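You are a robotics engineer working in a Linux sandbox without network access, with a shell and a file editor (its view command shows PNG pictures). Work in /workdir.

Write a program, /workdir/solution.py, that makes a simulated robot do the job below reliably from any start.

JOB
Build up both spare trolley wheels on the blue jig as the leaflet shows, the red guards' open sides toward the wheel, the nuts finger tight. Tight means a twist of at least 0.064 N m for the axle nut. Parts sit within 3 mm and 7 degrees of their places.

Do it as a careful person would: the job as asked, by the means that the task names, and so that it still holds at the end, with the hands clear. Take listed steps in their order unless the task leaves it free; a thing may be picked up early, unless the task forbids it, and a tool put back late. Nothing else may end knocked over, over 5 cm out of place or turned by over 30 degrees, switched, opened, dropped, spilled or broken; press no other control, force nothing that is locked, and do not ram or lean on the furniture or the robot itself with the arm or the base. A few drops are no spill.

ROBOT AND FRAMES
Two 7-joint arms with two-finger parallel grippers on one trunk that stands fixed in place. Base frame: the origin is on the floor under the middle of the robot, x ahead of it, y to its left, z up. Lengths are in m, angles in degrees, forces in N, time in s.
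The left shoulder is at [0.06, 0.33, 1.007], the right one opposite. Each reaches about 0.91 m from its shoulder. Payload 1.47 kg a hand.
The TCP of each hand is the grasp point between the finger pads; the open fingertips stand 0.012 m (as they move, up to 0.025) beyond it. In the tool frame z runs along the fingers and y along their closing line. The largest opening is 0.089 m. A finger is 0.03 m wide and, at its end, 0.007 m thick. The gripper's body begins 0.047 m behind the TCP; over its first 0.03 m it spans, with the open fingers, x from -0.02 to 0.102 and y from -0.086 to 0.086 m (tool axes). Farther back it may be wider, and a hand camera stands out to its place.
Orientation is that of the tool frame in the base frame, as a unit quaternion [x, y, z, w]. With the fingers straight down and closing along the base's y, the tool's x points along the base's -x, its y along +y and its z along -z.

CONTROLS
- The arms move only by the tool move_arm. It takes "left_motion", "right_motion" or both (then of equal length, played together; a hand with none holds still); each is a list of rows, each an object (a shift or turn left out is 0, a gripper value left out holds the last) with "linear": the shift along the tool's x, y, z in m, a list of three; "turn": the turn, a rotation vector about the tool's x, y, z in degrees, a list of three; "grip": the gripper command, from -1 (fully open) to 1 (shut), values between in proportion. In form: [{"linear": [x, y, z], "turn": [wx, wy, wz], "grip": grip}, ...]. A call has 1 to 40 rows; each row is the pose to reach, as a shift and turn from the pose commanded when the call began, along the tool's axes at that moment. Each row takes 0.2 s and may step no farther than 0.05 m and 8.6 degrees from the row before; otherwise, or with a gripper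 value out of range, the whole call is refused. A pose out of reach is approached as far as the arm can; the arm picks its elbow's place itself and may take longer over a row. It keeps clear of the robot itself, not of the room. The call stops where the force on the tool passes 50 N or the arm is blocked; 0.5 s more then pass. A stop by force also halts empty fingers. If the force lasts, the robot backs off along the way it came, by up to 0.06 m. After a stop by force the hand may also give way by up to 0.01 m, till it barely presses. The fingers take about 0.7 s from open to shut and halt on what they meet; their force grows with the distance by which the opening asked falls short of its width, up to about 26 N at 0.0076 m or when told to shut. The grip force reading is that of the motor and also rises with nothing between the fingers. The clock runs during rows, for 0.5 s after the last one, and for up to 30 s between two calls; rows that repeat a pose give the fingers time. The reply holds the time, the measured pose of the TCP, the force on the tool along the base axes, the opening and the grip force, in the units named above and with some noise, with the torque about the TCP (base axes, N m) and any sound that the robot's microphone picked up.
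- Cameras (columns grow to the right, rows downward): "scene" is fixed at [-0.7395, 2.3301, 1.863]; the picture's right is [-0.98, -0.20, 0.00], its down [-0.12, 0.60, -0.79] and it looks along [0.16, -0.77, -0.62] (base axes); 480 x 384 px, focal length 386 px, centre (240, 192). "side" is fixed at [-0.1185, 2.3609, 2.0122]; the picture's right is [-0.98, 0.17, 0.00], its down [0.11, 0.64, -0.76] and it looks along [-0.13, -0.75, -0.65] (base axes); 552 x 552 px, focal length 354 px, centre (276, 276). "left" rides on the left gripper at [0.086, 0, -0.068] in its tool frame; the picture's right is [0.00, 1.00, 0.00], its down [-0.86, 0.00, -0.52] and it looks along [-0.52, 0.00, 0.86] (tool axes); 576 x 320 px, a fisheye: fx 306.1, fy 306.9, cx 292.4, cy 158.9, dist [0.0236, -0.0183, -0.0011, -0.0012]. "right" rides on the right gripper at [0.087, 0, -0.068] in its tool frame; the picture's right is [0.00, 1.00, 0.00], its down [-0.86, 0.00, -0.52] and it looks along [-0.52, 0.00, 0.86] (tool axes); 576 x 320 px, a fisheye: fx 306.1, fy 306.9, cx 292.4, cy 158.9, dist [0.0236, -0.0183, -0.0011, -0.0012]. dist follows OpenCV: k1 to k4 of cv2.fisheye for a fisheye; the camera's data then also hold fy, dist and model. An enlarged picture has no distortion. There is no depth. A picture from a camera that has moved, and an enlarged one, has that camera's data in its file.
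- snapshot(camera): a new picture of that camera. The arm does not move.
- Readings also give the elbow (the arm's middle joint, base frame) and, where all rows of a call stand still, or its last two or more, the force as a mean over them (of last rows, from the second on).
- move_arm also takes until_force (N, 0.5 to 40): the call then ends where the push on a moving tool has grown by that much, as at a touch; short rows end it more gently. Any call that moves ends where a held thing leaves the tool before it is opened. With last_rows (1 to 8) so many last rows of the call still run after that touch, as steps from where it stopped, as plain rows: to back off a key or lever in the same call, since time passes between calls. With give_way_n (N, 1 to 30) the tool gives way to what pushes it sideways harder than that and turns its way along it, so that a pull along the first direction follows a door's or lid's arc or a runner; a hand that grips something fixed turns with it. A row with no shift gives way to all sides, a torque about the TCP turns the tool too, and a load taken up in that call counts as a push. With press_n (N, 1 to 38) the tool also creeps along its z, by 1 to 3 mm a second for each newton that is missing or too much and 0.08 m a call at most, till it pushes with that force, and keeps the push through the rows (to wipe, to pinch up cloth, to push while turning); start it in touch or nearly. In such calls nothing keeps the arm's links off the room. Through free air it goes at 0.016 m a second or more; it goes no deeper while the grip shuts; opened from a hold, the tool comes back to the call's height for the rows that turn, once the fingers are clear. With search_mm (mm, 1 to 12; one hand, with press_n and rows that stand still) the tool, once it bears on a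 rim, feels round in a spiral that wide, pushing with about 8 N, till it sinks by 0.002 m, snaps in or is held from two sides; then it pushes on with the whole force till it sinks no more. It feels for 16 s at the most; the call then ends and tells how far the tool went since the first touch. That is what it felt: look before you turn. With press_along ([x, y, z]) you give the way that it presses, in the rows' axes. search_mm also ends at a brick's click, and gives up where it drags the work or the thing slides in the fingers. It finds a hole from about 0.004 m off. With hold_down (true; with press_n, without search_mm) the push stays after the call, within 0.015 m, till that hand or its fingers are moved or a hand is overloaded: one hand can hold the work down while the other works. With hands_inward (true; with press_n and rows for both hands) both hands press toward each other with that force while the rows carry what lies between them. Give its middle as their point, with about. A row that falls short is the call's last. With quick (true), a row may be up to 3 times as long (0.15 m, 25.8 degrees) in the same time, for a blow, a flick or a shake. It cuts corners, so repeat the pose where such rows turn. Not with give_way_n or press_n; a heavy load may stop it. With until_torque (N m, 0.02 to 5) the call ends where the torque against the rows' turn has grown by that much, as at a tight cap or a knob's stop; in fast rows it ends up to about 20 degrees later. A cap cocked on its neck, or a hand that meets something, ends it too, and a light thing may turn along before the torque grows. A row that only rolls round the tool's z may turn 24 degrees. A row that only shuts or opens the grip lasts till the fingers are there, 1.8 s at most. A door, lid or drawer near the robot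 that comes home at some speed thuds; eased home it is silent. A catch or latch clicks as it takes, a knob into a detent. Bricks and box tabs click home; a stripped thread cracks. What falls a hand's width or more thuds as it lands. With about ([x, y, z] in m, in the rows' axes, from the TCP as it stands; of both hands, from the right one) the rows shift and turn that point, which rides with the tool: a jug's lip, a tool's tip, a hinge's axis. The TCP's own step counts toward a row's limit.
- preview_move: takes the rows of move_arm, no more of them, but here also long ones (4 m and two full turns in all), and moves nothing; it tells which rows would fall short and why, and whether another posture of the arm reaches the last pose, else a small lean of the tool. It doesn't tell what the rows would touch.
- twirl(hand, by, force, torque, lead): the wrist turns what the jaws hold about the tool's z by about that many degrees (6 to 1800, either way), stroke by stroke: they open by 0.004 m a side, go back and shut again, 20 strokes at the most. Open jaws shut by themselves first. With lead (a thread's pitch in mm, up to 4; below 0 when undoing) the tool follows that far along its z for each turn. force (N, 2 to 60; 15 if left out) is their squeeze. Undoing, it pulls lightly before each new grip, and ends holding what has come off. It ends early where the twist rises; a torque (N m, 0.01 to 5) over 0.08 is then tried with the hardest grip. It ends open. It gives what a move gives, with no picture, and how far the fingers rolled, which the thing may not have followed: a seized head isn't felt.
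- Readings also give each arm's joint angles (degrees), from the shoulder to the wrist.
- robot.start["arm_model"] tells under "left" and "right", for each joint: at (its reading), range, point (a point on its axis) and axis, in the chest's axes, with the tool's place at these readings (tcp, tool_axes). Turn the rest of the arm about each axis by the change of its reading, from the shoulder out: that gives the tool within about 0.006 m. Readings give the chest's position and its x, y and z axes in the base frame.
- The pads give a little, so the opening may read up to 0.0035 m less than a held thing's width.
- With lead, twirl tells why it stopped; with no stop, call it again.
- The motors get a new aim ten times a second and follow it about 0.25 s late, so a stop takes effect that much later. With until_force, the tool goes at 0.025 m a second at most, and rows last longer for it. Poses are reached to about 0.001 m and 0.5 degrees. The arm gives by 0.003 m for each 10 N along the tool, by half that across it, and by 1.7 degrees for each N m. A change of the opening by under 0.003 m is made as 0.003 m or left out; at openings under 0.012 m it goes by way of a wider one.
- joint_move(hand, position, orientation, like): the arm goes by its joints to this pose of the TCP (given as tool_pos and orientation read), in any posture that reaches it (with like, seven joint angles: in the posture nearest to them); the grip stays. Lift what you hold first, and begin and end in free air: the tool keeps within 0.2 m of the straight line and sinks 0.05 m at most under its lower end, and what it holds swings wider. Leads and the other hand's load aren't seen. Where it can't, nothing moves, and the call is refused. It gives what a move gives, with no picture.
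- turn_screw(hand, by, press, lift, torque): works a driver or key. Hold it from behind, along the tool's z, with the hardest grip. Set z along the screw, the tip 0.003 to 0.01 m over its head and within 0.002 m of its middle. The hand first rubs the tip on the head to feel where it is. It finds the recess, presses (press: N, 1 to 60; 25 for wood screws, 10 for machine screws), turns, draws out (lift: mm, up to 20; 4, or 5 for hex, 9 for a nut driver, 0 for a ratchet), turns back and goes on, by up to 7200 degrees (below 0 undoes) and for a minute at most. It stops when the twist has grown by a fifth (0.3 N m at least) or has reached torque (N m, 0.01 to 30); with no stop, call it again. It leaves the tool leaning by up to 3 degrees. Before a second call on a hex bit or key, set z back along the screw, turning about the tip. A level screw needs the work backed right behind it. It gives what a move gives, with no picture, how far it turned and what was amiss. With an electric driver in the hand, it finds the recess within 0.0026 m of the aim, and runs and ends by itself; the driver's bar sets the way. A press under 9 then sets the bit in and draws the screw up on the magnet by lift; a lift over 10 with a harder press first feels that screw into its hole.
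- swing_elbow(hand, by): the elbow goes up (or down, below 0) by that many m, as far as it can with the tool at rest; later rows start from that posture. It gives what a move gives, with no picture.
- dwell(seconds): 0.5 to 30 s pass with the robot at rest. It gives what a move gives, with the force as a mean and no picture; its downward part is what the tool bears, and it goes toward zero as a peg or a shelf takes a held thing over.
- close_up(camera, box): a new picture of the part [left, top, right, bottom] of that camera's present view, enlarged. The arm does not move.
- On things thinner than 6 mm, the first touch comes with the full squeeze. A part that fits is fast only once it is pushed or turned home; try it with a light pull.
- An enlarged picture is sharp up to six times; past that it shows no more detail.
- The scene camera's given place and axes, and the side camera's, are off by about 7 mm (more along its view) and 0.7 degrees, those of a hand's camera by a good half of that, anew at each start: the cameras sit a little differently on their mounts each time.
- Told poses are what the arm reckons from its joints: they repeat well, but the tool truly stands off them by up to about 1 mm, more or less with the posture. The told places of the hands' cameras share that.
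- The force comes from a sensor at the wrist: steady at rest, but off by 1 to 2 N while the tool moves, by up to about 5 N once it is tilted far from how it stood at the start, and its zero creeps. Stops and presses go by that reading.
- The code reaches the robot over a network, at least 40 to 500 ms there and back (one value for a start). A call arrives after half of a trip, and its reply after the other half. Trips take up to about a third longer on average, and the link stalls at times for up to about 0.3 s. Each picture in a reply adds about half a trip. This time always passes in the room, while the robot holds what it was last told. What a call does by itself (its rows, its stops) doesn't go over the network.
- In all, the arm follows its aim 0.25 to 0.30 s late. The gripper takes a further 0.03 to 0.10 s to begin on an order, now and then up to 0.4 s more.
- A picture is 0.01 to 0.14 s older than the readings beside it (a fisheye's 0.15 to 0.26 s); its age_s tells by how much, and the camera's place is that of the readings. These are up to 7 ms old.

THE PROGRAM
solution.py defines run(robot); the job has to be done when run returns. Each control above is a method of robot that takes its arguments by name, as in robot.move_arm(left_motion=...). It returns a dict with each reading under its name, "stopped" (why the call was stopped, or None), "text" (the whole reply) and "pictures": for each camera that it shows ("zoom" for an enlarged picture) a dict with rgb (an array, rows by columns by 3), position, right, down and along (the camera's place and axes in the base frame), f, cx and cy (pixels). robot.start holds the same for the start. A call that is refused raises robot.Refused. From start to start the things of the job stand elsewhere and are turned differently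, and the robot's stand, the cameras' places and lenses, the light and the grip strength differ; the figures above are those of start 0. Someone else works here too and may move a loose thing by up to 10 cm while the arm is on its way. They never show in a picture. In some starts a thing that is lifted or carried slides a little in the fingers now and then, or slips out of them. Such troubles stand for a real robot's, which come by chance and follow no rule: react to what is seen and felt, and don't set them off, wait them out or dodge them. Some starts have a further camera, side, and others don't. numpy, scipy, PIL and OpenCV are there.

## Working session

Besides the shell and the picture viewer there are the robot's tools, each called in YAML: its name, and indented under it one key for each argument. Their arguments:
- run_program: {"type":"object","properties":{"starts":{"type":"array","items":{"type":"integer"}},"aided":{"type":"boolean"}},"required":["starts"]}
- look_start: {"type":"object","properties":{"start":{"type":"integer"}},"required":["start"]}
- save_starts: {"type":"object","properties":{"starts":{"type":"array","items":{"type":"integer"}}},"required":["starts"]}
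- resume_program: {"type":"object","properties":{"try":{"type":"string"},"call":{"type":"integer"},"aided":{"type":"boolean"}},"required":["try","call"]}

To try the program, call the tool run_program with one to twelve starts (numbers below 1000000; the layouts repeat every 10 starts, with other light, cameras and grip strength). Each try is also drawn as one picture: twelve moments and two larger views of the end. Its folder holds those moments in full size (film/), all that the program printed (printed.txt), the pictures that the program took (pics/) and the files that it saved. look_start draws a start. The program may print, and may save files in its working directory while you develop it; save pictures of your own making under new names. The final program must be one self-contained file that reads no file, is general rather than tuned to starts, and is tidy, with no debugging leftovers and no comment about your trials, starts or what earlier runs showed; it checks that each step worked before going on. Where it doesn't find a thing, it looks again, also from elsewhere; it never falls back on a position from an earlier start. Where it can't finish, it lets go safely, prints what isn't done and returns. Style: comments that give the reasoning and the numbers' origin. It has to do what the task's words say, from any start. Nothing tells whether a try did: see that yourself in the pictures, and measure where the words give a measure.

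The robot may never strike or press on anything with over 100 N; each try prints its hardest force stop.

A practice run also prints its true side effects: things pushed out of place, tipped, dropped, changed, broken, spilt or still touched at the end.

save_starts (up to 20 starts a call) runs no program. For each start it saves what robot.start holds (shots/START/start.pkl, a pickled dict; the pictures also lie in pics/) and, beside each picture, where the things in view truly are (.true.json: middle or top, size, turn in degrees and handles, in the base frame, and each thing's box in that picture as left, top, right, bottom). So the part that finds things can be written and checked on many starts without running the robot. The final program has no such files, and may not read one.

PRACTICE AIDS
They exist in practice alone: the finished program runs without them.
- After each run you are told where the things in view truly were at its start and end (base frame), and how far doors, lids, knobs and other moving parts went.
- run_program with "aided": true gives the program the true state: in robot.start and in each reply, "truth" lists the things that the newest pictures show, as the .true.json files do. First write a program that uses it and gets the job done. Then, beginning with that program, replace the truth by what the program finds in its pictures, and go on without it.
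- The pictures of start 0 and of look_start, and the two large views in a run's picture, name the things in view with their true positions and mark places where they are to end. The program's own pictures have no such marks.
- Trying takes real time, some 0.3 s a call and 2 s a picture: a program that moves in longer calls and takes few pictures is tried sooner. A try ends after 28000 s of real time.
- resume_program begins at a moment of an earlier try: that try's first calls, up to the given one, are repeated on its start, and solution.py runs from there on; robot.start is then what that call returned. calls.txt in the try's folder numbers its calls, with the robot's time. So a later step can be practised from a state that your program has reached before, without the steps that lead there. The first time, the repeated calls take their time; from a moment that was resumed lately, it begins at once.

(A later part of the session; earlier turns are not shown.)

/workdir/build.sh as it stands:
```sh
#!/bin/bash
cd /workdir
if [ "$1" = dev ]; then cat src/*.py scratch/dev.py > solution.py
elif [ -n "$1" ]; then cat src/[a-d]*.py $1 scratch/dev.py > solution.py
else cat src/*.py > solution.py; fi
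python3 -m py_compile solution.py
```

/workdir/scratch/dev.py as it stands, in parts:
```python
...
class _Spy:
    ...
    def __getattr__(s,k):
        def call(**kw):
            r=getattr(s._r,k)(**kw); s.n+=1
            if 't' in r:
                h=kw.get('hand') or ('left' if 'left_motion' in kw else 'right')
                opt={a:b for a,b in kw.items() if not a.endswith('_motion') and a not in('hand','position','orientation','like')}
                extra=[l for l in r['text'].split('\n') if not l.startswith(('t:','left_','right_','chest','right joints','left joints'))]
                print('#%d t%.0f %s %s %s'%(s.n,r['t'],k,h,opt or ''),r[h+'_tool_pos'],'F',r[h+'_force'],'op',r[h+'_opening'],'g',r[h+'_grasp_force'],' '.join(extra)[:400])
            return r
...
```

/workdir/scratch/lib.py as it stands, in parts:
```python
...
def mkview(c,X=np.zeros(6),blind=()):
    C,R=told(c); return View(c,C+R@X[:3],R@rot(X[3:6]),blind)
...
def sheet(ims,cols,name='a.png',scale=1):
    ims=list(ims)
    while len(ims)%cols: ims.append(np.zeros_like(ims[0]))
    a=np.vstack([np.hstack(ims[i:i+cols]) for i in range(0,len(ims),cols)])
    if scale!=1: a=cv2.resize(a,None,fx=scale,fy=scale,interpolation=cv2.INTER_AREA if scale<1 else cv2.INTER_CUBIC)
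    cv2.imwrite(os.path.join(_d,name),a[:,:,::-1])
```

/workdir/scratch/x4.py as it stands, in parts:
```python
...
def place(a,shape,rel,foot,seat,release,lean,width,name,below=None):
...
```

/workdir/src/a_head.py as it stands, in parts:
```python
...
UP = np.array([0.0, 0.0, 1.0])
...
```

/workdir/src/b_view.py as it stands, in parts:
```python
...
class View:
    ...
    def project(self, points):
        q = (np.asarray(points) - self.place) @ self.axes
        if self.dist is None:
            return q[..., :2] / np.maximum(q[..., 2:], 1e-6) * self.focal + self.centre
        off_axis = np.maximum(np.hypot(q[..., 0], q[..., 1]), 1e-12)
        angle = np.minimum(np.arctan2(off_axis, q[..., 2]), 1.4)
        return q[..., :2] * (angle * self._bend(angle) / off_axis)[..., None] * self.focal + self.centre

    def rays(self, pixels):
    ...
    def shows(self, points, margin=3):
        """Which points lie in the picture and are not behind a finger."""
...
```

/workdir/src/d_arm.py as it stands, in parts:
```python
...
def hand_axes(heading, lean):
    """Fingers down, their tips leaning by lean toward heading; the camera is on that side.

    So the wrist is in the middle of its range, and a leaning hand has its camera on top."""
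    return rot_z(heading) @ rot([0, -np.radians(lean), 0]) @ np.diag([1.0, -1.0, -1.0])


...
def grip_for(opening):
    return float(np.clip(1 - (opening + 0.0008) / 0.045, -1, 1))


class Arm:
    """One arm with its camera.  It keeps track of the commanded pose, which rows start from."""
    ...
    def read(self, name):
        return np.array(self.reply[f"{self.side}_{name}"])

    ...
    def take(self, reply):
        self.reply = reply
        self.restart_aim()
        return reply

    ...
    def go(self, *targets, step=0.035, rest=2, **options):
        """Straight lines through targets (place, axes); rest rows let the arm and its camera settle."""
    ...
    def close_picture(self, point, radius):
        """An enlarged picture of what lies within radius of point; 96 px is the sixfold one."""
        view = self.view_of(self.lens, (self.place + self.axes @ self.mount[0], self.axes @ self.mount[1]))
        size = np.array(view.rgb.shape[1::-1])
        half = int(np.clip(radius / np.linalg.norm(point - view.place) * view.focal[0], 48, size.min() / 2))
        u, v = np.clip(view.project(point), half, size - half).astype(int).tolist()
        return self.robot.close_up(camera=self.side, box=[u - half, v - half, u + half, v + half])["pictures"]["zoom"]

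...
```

```bash
cd /workdir
cd scratch && cat > t7.py <<'E'
from lib import *
def ortho(v,z,x=(0.40,1.10),y=(-0.70,0.50),s=0.001):
    X,Y=np.meshgrid(np.arange(x[1],x[0],-s),np.arange(y[1],y[0],-s),indexing='ij')
    P=np.stack([X,Y,np.full_like(X,z)],-1)
    uv=v.project(P).astype(np.float32)
    im=cv2.remap(v.rgb,uv[...,0],uv[...,1],cv2.INTER_CUBIC)
    return im,v.shows(P),P
if __name__=='__main__':
    ims=[]
    for s in (0,4,7,9):
        log=pickle.load(open(f'../runs/011_start{s}/log.pkl','rb'))
        best=None
        for e in log:
            v=mkview(e['pic'],blind=e['blind']); im,ok,P=ortho(v,0.74,s=0.0016)
            d=np.where(ok,np.linalg.norm(P-v.place,axis=-1),9)
            if best is None: best=d;out=im*ok[...,None]
            else: m=d<best; out[m]=im[m]; best=np.minimum(best,d)
        for yy in (-0.5,-0.6): out[::4,int((0.5-yy)/0.0016)]=(255,255,0)
        for xx in (0.9,1.0): out[int((1.1-xx)/0.0016),::4]=(255,255,0)
        ims.append(out)
    sheet(ims,2)
E
python3 t7.py; python3 -c "
import pickle;s=pickle.load(open('/workdir/shots/0/start.pkl','rb'));m=s['arm_model']['right'];print({k:m[k] for k in m})"
```

```text
{'at': [50.71, -13.0, -35.66, 119.8, -7.94, 71.03, -161.62], 'range': [[-175.0, 175.0], [-116.0, 118.0], [-175.0, 175.0], [-3.0, 181.0], [-175.0, 175.0], [-95.0, 178.0], [-175.0, 175.0]], 'point': [[0.06, -0.33, 0.0], [0.06, -0.33, 0.0], [0.0183, -0.381, 0.2855], [0.0683, -0.3682, 0.2951], [0.4027, -0.2685, 0.2561], [0.4027, -0.2685, 0.2561], [0.4747, -0.2445, 0.1591]], 'axis': [[0.0, 0.0, 1.0], [-0.774, 0.6332, 0.0], [-0.1425, -0.1741, 0.9744], [-0.2692, 0.9541, 0.1312], [0.8973, 0.2979, -0.3257], [-0.3149, 0.9491, 0.0006], [-0.0009, 0.0004, -1.0]], 'slides': [False, False, False, False, False, False, False], 'tcp': [0.4746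, -0.2445, 0.0093], 'tool_axes': [[-1.0, 0.0004, 0.0009], [0.0004, 1.0, 0.0004], [-0.0009, 0.0004, -1.0]]}
```

View /workdir/scratch/a.png

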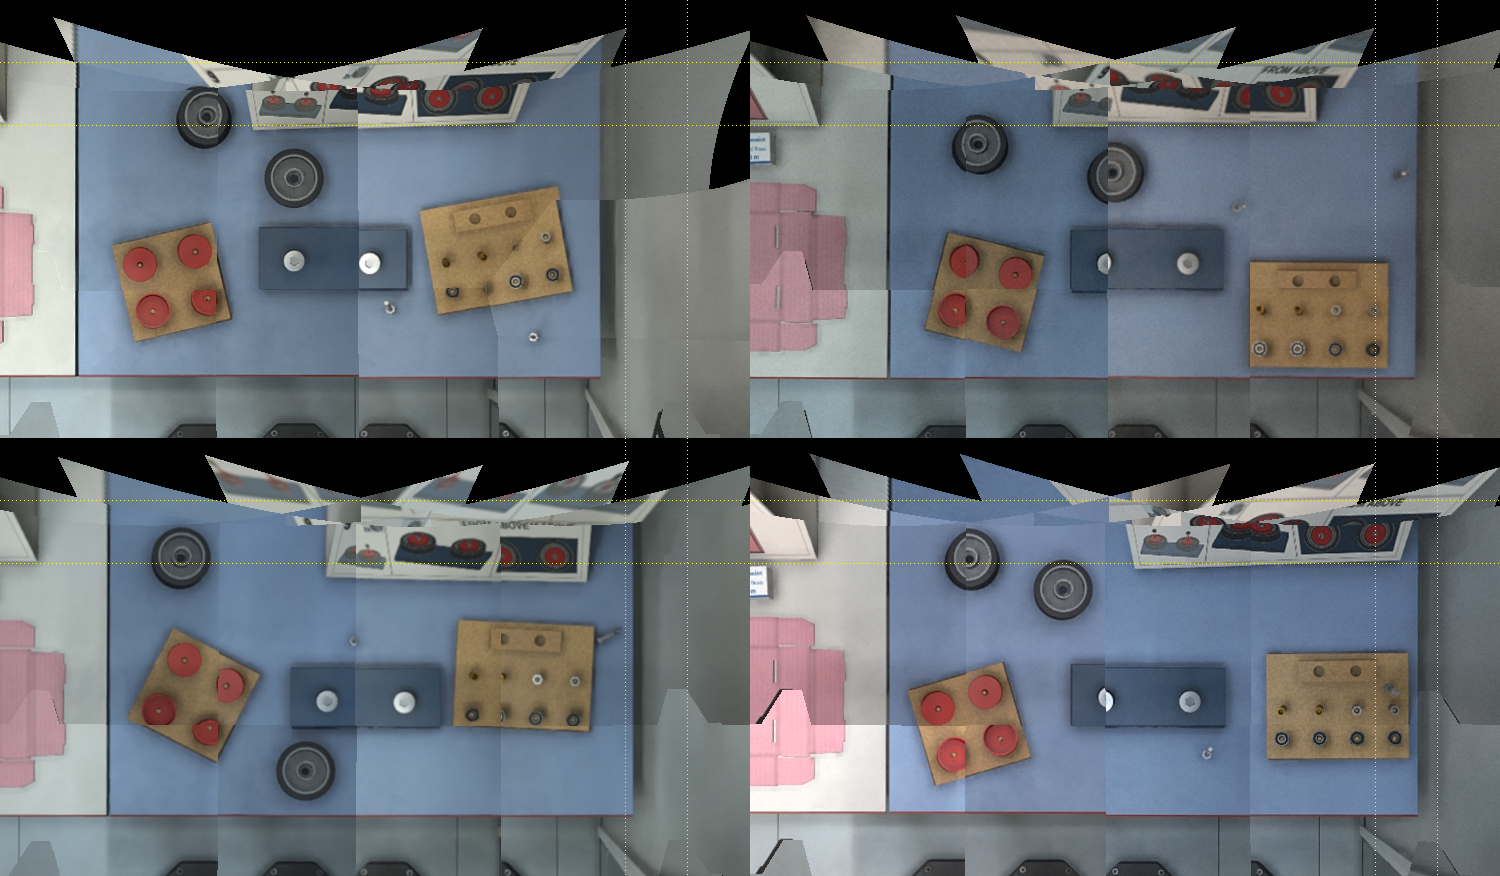

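```bash
cd /workdir && cat > scratch/x6.py <<'E'
import pickle
def jm(a,p,ax,like=[10,15,0,95,0,80,10]):
    a.take(a.robot.joint_move(hand=a.side,position=list(p),orientation=Rotation.from_matrix(ax).as_quat().tolist(),like=like))
def run(robot):
    L,R=Arm(robot,'left'),Arm(robot,'right')
    jm(L,[0.47,0.36,0.97],hand_axes(0,0)); jm(R,[0.55,-0.25,0.9],hand_axes(0,0)); log={}
    L.go((np.array([0.55,0.15,1.0]),hand_axes(-45,30)),(np.array([0.55,0.10,1.0]),hand_axes(-90,100)))
    for name,h,o in (('side',0,0.02),('front',90,0.02),('front64',90,0.064)):
        R.go((R.aim,hand_axes(h,0)),grip=grip_for(o),rest=5)
        log[name]=dict(pic=L.close_picture(R.place+UP*0.1,0.2),place=R.place,axes=R.axes,op=R.opening)
    L.go((np.array([0.55,0.15,1.0]),hand_axes(-45,30)),(np.array([0.47,0.36,0.97]),hand_axes(0,0)))
    for x in (0.66,0.76):
      for y in (-0.25,-0.05):
        R.go((np.array([x,y,0.95]),hand_axes(0,50))); log['leaf%s%s'%(x,y)]=dict(pic=robot.snapshot(camera='right')['pictures']['right'])
    pickle.dump(log,open('log.pkl','wb'))
    out=[]
    for h,l,o in ((0,0,0.0887),(0,0,0.02),(0,0,0.035),(-15,0,0.02),(-30,0,0.02),(15,0,0.02),(-90,0,0.02),(-60,25,0.02),(-30,25,0.02),(-15,20,0.02),(45,0,0.02),(90,0,0.02),(90,-10,0.02)):
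        ax=hand_axes(h,l)
        R.go((np.array([0.68,-0.35,0.83]),R.aim_axes),(np.array([0.68,-0.35,0.83]),ax),grip=grip_for(o))
        s=R.go((np.array([0.68,-0.49,0.83]),ax),step=0.004,until_force=4,rest=0)
        out.append((h,l,o,round(R.place[1],4),R.read('force'),(s or '')[:60],R.read('joint angles')))
    for o in out: print('RES',*o)
E
sed -i 's/^_n=\[0\]/_n=[0]\n_print=print\ndef print(*a,**k):\n    with open("log.txt","a") as f: _print(*a,file=f)\n    if a and str(a[0]).startswith(("RES","Not done","Done")): _print(*a)/' scratch/dev.py; ./build.sh scratch/x6.py
```

```text
(no output)
```

run_program:
  starts: [6]

```text
start 6: the program ran to its end; ended at 152 s after 44 calls; force stops 0; side effects: none; picture: runs/012_start6/film.png
truly, at the start (base frame, m): axle bolt middle [0.531, -0.38, 0.761], turned 62.0 degrees; thread guard middle [0.596, 0.281, 0.762], turned 14.0 degrees; thread guard middle [0.679, 0.302, 0.756], turned 14.0 degrees; ball bearing middle [0.584, -0.215, 0.761], turned 5.0 degrees; ball bearing middle [0.589, -0.27, 0.761], turned 5.0 degrees; brass spacer middle [0.642, -0.209, 0.763], turned 5.0 degrees; spare wheel middle [0.821, 0.035, 0.752], turned 59.0 degrees; axle bolt middle [0.867, -0.301, 0.761], turned 145.0 degrees; thread guard middle [0.617, 0.198, 0.762], turned 14.0 degrees; thread guard middle [0.7, 0.219, 0.756], turned 14.0 degrees; ball bearing middle [0.594, -0.326, 0.761], turned 5.0 degrees; ball bearing middle [0.599, -0.382, 0.761], turned 5.0 degrees; brass spacer middle [0.647, -0.265, 0.763], turned 5.0 degrees; spare wheel middle [0.889, 0.195, 0.752], turned 18.0 degrees; axle nut middle [0.652, -0.321, 0.761], turned 5.0 degrees; axle nut middle [0.657, -0.377,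 0.761], turned 5.0 degrees
truly, at the end (base frame, m): axle bolt middle [0.531, -0.38, 0.761], turned 62.0 degrees; thread guard middle [0.596, 0.281, 0.762], turned 14.0 degrees; thread guard middle [0.679, 0.302, 0.756], turned 14.0 degrees; ball bearing middle [0.584, -0.215, 0.761], turned 5.0 degrees; ball bearing middle [0.589, -0.27, 0.761], turned 5.0 degrees; brass spacer middle [0.642, -0.209, 0.763], turned 5.0 degrees; spare wheel middle [0.821, 0.035, 0.752], turned 59.0 degrees; axle bolt middle [0.867, -0.301, 0.761], turned 145.0 degrees; thread guard middle [0.617, 0.198, 0.762], turned 14.0 degrees; thread guard middle [0.7, 0.219, 0.756], turned 14.0 degrees; ball bearing middle [0.594, -0.326, 0.761], turned 5.0 degrees; ball bearing middle [0.599, -0.382, 0.761], turned 5.0 degrees; brass spacer middle [0.647, -0.265, 0.763], turned 5.0 degrees; spare wheel middle [0.889, 0.195, 0.752], turned 18.0 degrees; axle nut middle [0.652, -0.321, 0.761], turned 5.0 degrees; axle nut middle [0.657, -0.377, 0.761], turned 5.0 degrees
RES 0 0 0.0887 -0.4136 [0.1 0.3 0.2] stopped in row 19 (right hand): the force on the tool change [ -3.1  38.1  -5.9  86.5   4.2  55.4 -10.2]
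RES 0 0 0.02 -0.4262 [ 0.3 -0.4  0.2] stopped in row 27 (right hand): the arm was blocked (forearm [ -5.4  39.4  -4.9  83.8   4.8  57.1 -13.5]
RES 0 0 0.035 -0.4272 [ 0.7 -0.4  0. ] stopped in row 27 (right hand): the arm was blocked (forearm [ -5.5  39.5  -4.8  83.9   4.3  57.  -13.2]
RES -15 0 0.02 -0.4298 [ 0.  -0.2 -0.2] stopped in row 25 (right hand): the arm was blocked; the com [-3.7 39.3 -7.4 84.6  6.2 56.6  1.1]
RES -30 0 0.02 -0.4301 [0.3 0.3 0.3] stopped in row 29 (right hand): the arm was blocked (forearm [-2.4 40.  -9.4 83.4  8.2 57.2 13.9]
RES 15 0 0.02 -0.4165 [ 0.3 -0.7  0.1] stopped in row 21 (right hand): the arm was blocked (forearm [ -2.9  38.8  -6.8  85.1   5.5  56.5 -27. ]
RES -90 0 0.02 -0.3917 [-0.2  0.8  0.4] stopped in row 13 (right hand): the force on the tool change [ 13.4  40.4 -25.   86.4  18.8  57.4  73.2]
RES -60 25 0.02 -0.4404 [-0.2 -0.2  0.3] stopped in row 26 (right hand): the force on the tool change [ 23.4  36.2 -32.8 103.8  -5.   30.8  62.3]
RES -30 25 0.02 -0.4523 [ 0.5 -0.2  0.2] stopped in row 29 (right hand): the force on the tool change [  5.7  29.6 -16.6 111.7  -3.8  16.8  26.1]
RES -15 20 0.02 -0.4425 [0.  0.7 0.7] stopped in row 27 (right hand): the force on the tool change [ -4.5  29.   -5.8 109.    1.6  22.3   4.7]
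RES 45 0 0.02 -0.3742 [ 0.3 -0.6  0.2] stopped in row 12 (right hand): the arm was blocked (forearm [ -6.   37.5   2.4  86.7  -1.4  55.6 -50.1]
RES 90 0 0.02 -0.3609 [ 0.5 -0.4 -0.3] stopped in row 9 (right hand): the arm was blocked (forearm  [ -7.   37.5   5.1  87.2  -3.   55.3 -92.5]
RES 90 -10 0.02 -0.4432 [-0.2 -0.4  0.3] stopped in row 29 (right hand): the arm was blocked (forearm [ -2.5  38.5  -6.3  86.1  -7.   53.9 -95.1]
```

```bash
cd /workdir && grep -n "blocked" runs/012_start6/log.txt | grep -v RES | cut -c1-330; cd scratch && cat > t8.py <<'E'
from lib import *
log=pickle.load(open('../runs/012_start6/log.pkl','rb'))
ims=[]
for n in ('side','front','front64'):
    e=log[n]; v=mkview(e['pic']); im=v.rgb.copy()
    for yy in np.arange(-0.12,0.121,0.02):
        for zz in np.arange(-0.02,0.30,0.02):
            u,w=np.rint(v.project(e['place']+[yy,0,zz])).astype(int)
            if 0<=u<im.shape[1]-2 and 0<=w<im.shape[0]-2: im[w:w+2,u:u+2]=(255,0,0) if abs(yy)<1e-6 or abs(zz)<1e-6 else (255,255,0)
    ims.append(im); print(im.shape,v.place,e['place'])
sheet(ims,3)
E
python3 t8.py
```

```text
15:#22 t60 move_arm right {'until_force': 4} [0.6836, -0.4262, 0.8312] F [0.3, -0.4, 0.2] op 0.0208 g 0.1 the right forearm leant on something, up to 55 N hardest press of base, trunk or arm so far: 49 N stops so far: 1 stopped in row 27 (right hand): the arm was blocked (forearm on something outside); the commanded pose is now 
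17:#24 t68 move_arm right {'until_force': 4} [0.6828, -0.4272, 0.8298] F [0.7, -0.4, 0.0] op 0.0355 g 0.1 the right forearm leant on something, up to 50 N hardest press of base, trunk or arm so far: 49 N stops so far: 2 stopped in row 27 (right hand): the arm was blocked (forearm on something outside); the commanded pose is now 
19:#26 t76 move_arm right {'until_force': 4} [0.681, -0.4298, 0.8291] F [0.0, -0.2, -0.2] op 0.0208 g 0.1 the right forearm leant on something, up to 31 N hardest press of base, trunk or arm so far: 49 N stops so far: 3 stopped in row 25 (right hand): the arm was blocked; the commanded pose is now the measured one
21:#28 t85 move_arm right {'until_force': 4} [0.6845, -0.4301, 0.8312] F [0.3, 0.3, 0.3] op 0.0208 g 0.0 the right forearm leant on something, up to 58 N hardest press of base, trunk or arm so far: 56 N stops so far: 4 stopped in row 29 (right hand): the arm was blocked (forearm on something outside); the commanded pose is now t
23:#30 t94 move_arm right {'until_force': 4} [0.6811, -0.4165, 0.8299] F [0.3, -0.7, 0.1] op 0.0208 g 0.1 the right forearm leant on something, up to 58 N hardest press of base, trunk or arm so far: 57 N stops so far: 5 stopped in row 21 (right hand): the arm was blocked (forearm on something outside); the commanded pose is now 
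33:#40 t137 move_arm right {'until_force': 4} [0.6821, -0.3742, 0.8325] F [0.3, -0.6, 0.2] op 0.0208 g 0.2 the right forearm leant on something, up to 58 N hardest press of base, trunk or arm so far: 58 N stops so far: 6 stopped in row 12 (right hand): the arm was blocked (forearm on something outside); the commanded pose is now
35:#42 t143 move_arm right {'until_force': 4} [0.6817, -0.3609, 0.831] F [0.5, -0.4, -0.3] op 0.0208 g 0.1 the right forearm leant on something, up to 58 N hardest press of base, trunk or arm so far: 58 N stops so far: 7 stopped in row 9 (right hand): the arm was blocked (forearm on something outside); the commanded pose is now 
37:#44 t152 move_arm right {'until_force': 4} [0.6836, -0.4432, 0.8321] F [-0.2, -0.4, 0.3] op 0.0208 g 0.1 the right forearm leant on something, up to 58 N hardest press of base, trunk or arm so far: 58 N stops so far: 8 stopped in row 29 (right hand): the arm was blocked (forearm on something outside); the commanded pose is no
(576, 576, 3) [0.5515 0.1815 1.0733] [ 0.5496 -0.25    0.9002]
(576, 576, 3) [0.5515 0.1815 1.0734] [ 0.5496 -0.2499  0.9002]
(576, 576, 3) [0.5515 0.1815 1.0733] [ 0.5496 -0.2499  0.9002]
```

View /workdir/scratch/a.png

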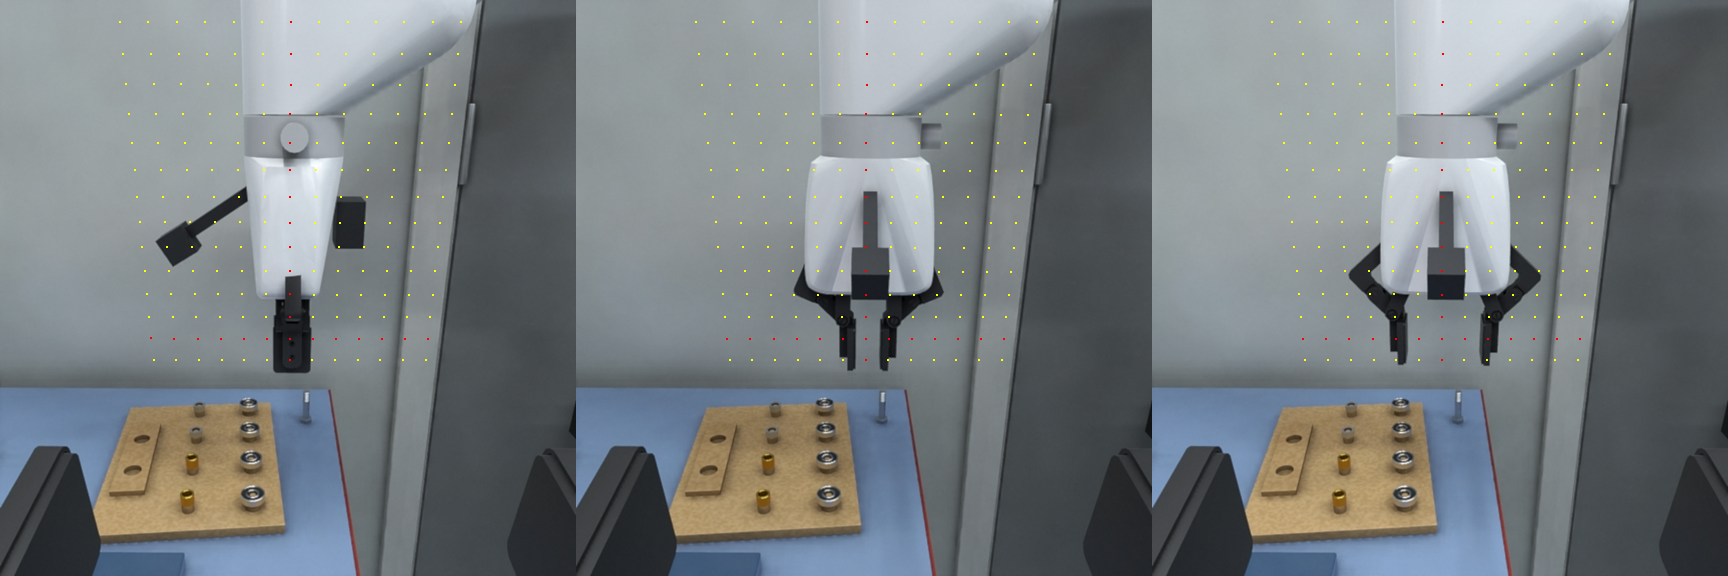

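```bash
cd /workdir && grep -l "leant" runs/*/printed.txt; sed -n 30,37p runs/012_start6/log.txt | cut -c1-130
python3 - <<'E'
import re
s=open('scratch/dev.py').read()
s=s.replace("""'g',r[h+'_grasp_force'],' '.join(extra)[:400])""","""'g',r[h+'_grasp_force'],'J',np.rint(r[h+'_joint angles']).astype(int),' '.join(extra)[:260])""")
open('scratch/dev.py','w').write(s)
E
cat > scratch/x7.py <<'E'
def jm(a,p,ax,like=[10,15,0,95,0,80,10]):
    a.take(a.robot.joint_move(hand=a.side,position=list(p),orientation=Rotation.from_matrix(ax).as_quat().tolist(),like=like))
def run(robot):
    L,R=Arm(robot,'left'),Arm(robot,'right')
    jm(L,[0.47,0.36,0.97],hand_axes(0,0)); jm(R,[0.55,-0.25,0.9],hand_axes(0,0))
    p=np.array([0.68,-0.33,0.85])
    for h in (0,45,90,0,-45,-90,-135,-170,-90,0):
        s=R.go((p,hand_axes(h,0))); a=R.read('joint angles'),R.read('elbow')
        s2=R.go((p-[0,0.01,0],hand_axes(h,0)),step=0.0007,until_force=4); print('RES',h,*a,'|',R.read('joint angles'),R.read('elbow'),(s or '')[:70],(s2 or '')[:70])
E
./build.sh scratch/x7.py; cd scratch; cat > t9.py <<'E'
from lib import *
from t7 import ortho
log=pickle.load(open('../runs/012_start6/log.pkl','rb'))
ims=[]
for n in log:
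    if n.startswith('leaf'):
        v=mkview(log[n]['pic']); im=v.rgb.copy()
        for lean,col in ((15,(255,0,0)),(25,(0,255,0)),(35,(0,255,255))):
          for y in np.arange(-0.45,0.15,0.01):
            for h in (0,0.1):
                u,w=np.rint(v.project(np.array([0.895+h*np.tan(np.radians(lean)),y,0.74+h]))).astype(int)
                if 0<=u<575 and 0<=w<319: im[w,u]=col
        ims.append(im)
sheet(ims,2)
E
python3 t9.py
```

```text
#37 t123 move_arm right  [0.6809, -0.3498, 0.8301] F [0.3, -0.4, -0.2] op 0.0208 g 0.0 hardest press of base, trunk or arm so far:
#38 t129 move_arm right {'until_force': 4} [0.6798, -0.4425, 0.8297] F [0.0, 0.7, 0.7] op 0.0208 g 0.1 hardest press of base, trun
#39 t133 move_arm right  [0.6799, -0.3502, 0.8308] F [0.1, -0.2, 0.1] op 0.0208 g 0.0 hardest press of base, trunk or arm so far: 
#40 t137 move_arm right {'until_force': 4} [0.6821, -0.3742, 0.8325] F [0.3, -0.6, 0.2] op 0.0208 g 0.2 the right forearm leant on
#41 t139 move_arm right  [0.6803, -0.3501, 0.8302] F [0.1, 0.0, -0.2] op 0.0208 g 0.2 hardest press of base, trunk or arm so far: 
#42 t143 move_arm right {'until_force': 4} [0.6817, -0.3609, 0.831] F [0.5, -0.4, -0.3] op 0.0208 g 0.1 the right forearm leant on
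#43 t145 move_arm right  [0.6799, -0.3503, 0.8301] F [0.3, -0.2, 0.2] op 0.0208 g 0.1 hardest press of base, trunk or arm so far: 
#44 t152 move_arm right {'until_force': 4} [0.6836, -0.4432, 0.8321] F [-0.2, -0.4, 0.3] op 0.0208 g 0.1 the right forearm leant o
```

run_program:
  starts: [7]

```text
start 7: the program ran to its end; ended at 77 s after 22 calls; force stops 0; side effects: none; picture: runs/013_start7/film.png
truly, at the start (base frame, m): 
truly, at the end (base frame, m): 
RES 0 [ 3.2 35.6 -4.2 87.   3.3 57.4 -2. ] [ 0.2731 -0.3221  1.215 ] | [ 2.5 35.7 -4.4 86.7  3.3 57.7 -2.9] [ 0.273  -0.3249  1.2152]  
RES 45 [ -2.9  35.8   3.9  86.5  -3.   57.9 -43.3] [ 0.274  -0.337   1.2139] | [ -3.8  35.7   3.8  86.7  -2.8  57.8 -44.2] [ 0.273  -0.3411  1.2141]  
RES 90 [ -9.5  36.2  12.3  86.7  -8.6  57.9 -85.1] [ 0.2738 -0.354   1.2129] | [-10.3  36.2  12.2  86.7  -8.5  57.9 -86. ] [ 0.273  -0.3572  1.213 ]  
RES 0 [ 2.9 35.7 -3.8 86.6  2.7 57.8 -1.7] [ 0.273  -0.3229  1.214 ] | [ 2.  35.8 -3.9 86.6  2.8 57.8 -2.8] [ 0.2739 -0.326   1.2139]  
RES -45 [  9.   36.3 -11.8  86.3   8.3  58.4  39.9] [ 0.274  -0.3069  1.2129] | [  8.2  36.3 -11.9  86.4   8.4  58.3  38.9] [ 0.2741 -0.3098  1.213 ]  
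RES -90 [ 15.3  37.3 -20.   86.4  13.8  58.8  82. ] [ 0.2739 -0.29    1.2099] | [ 14.5  37.3 -20.1  86.6  13.9  58.6  81.1] [ 0.2741 -0.2929  1.21  ]  
RES -135 [ 21.1  39.  -27.9  86.   19.8  60.1 123.4] [ 0.2751 -0.2739  1.2052] | [ 20.2  39.1 -28.   85.9  19.9  60.1 122.4] [ 0.2761 -0.277   1.2051]  
RES -170 [ 25.3  40.7 -34.1  85.8  24.7  61.1 155.6] [ 0.2747 -0.2611  1.2011] | [ 24.5  40.7 -34.1  85.8  24.8  61.2 154.7] [ 0.2761 -0.2641  1.201 ]  
RES -90 [ 14.8  37.1 -19.3  86.6  13.5  58.5  82. ] [ 0.2738 -0.291   1.2111] | [ 14.   37.2 -19.4  86.6  13.6  58.5  81.1] [ 0.2743 -0.2949  1.2109]  
RES 0 [ 2.  35.5 -2.6 87.1  1.9 57.2 -1. ] [ 0.273  -0.3249  1.2152] | [ 1.2 35.5 -2.8 87.   2.  57.3 -1.9] [ 0.273  -0.328   1.2149]
```

View /workdir/scratch/a.png

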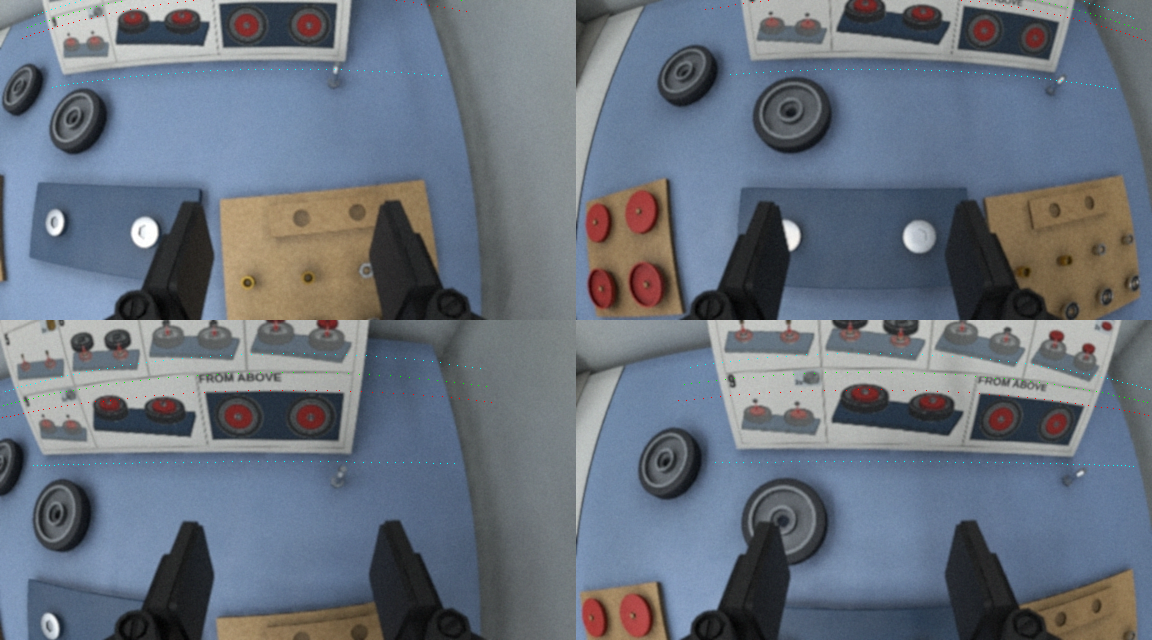

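```bash
cd /workdir
cd scratch && cat > t9.py <<'E'
from lib import *
log=pickle.load(open('../runs/012_start6/log.pkl','rb'))
vs=[mkview(log[n]['pic']) for n in log if n.startswith('leaf')]
def tri(obs):
    A=np.zeros((3,3));b=np.zeros(3)
    for v,uv in obs:
        d=v.rays(np.array(uv,float));M=np.eye(3)-np.outer(d,d);A+=M;b+=M@v.place
    return np.linalg.solve(A,b)
print(tri([(vs[2],(53,61)),(vs[3],(155,61))]))
print(tri([(vs[2],(201,58)),(vs[3],(403,62))]))
print(tri([(vs[2],(354,132)),(vs[3],(498,136))]))
print(tri([(vs[2],(243,96)),(vs[3],(425,96))]))
E
python3 t9.py
cat > t10.py <<'E'
from lib import *
import time
TABLE=0.74
def plan_view(v,z,s=0.001):
    x0,x1=v.place[0]-0.22,v.place[0]+0.24; y0,y1=v.place[1]-0.34,v.place[1]+0.34
    X,Y=np.meshgrid(np.arange(x1,x0,-s),np.arange(y1,y0,-s),indexing='ij')
    P=np.stack([X,Y,np.full_like(X,z)],-1)
    uv=v.project(P).astype(np.float32)
    return cv2.remap(v.rgb,uv[...,0],uv[...,1],cv2.INTER_LINEAR),v.shows(P),P
if __name__=='__main__':
  ims=[]
  for s,k in ((4,1),(9,1),(9,0),(5,7),(7,2),(1,4)):
    e=pickle.load(open(f'../runs/011_start{s}/log.pkl','rb'))[k]
    v=mkview(e['pic'],blind=e['blind']); t=time.time(); im,ok,P=plan_view(v,0.75)
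    sm=cv2.GaussianBlur(im,(0,0),1.2)
    bg=cv2.medianBlur(sm,45)
    a,b=np.log(sm+8.0),np.log(bg+8.0)
    d=a-b; lum=d.mean(-1); ch=np.linalg.norm(d-lum[...,None],axis=-1)
    print(time.time()-t)
    out=np.stack([np.clip(ch*800,0,255),np.clip(abs(lum)*400,0,255),np.clip(abs(lum)*400,0,255)],-1).astype(np.uint8)*ok[...,None]
    ims+=[im,out]
  sheet(ims,4,scale=0.62)
E
python3 t10.py
```

```text
[1.02422833 0.13878536 0.75084424]
[ 0.94761257 -0.15945416  0.82544738]
[ 0.90352328 -0.31911292  0.74690196]
[ 0.93093193 -0.19693808  0.78345868]
0.23401403427124023
0.2145402431488037
0.18990015983581543
0.1855452060699463
0.1901991367340088
0.18669772148132324Traceback (most recent call last):
  File "/workdir/scratch/t10.py", line 22, in <module>
    sheet(ims,4,scale=0.62)
    ~~~~~^^^^^^^^^^^^^^^^^^
  File "/workdir/scratch/lib.py", line 19, in sheet
    a=np.vstack([np.hstack(ims[i:i+cols]) for i in range(0,len(ims),cols)])
    return _nx.concatenate(arrs, 0, dtype=dtype, casting=casting)
           ~~~~~~~~~~~~~~~^^^^^^^^^^^^^^^^^^^^^^^^^^^^^^^^^^^^^^^
ValueError: all the input array dimensions except for the concatenation axis must match exactly, but along dimension 1, the array at index 0 has size 2722 and the array at index 2 has size 2720
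```

View /workdir/scratch/a.png

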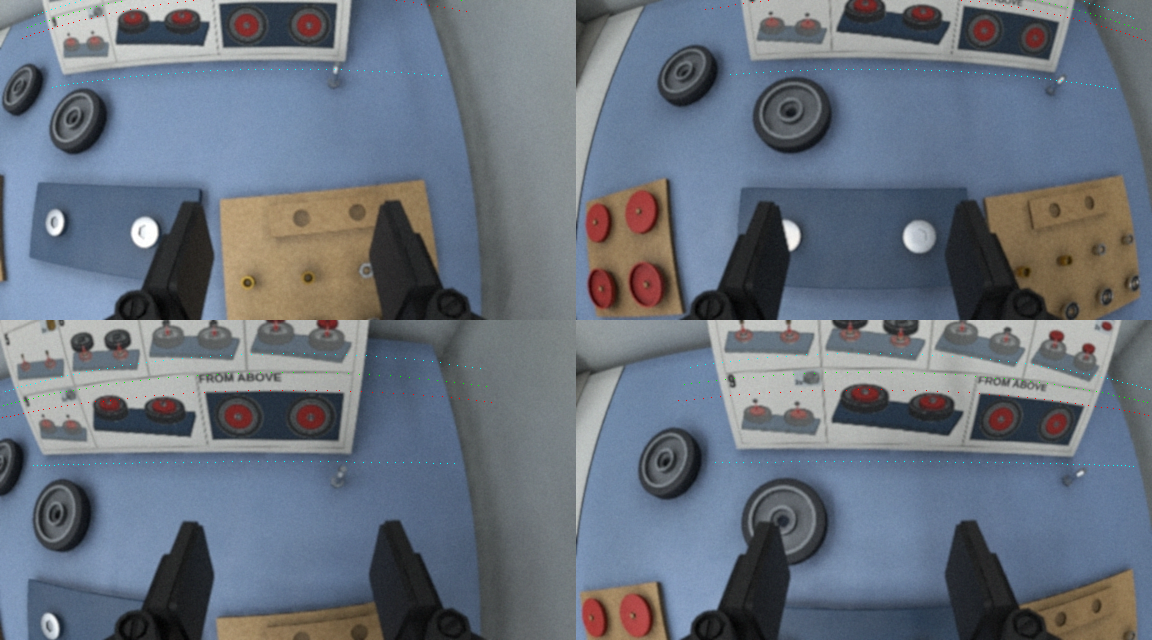

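```bash
cd /workdir/scratch && sed -i 's/ims+=\[im,out\]/ims+=[im[:460,:680],out[:460,:680]]/' t10.py && python3 t10.py >/dev/null
```

```text
(no output)
```

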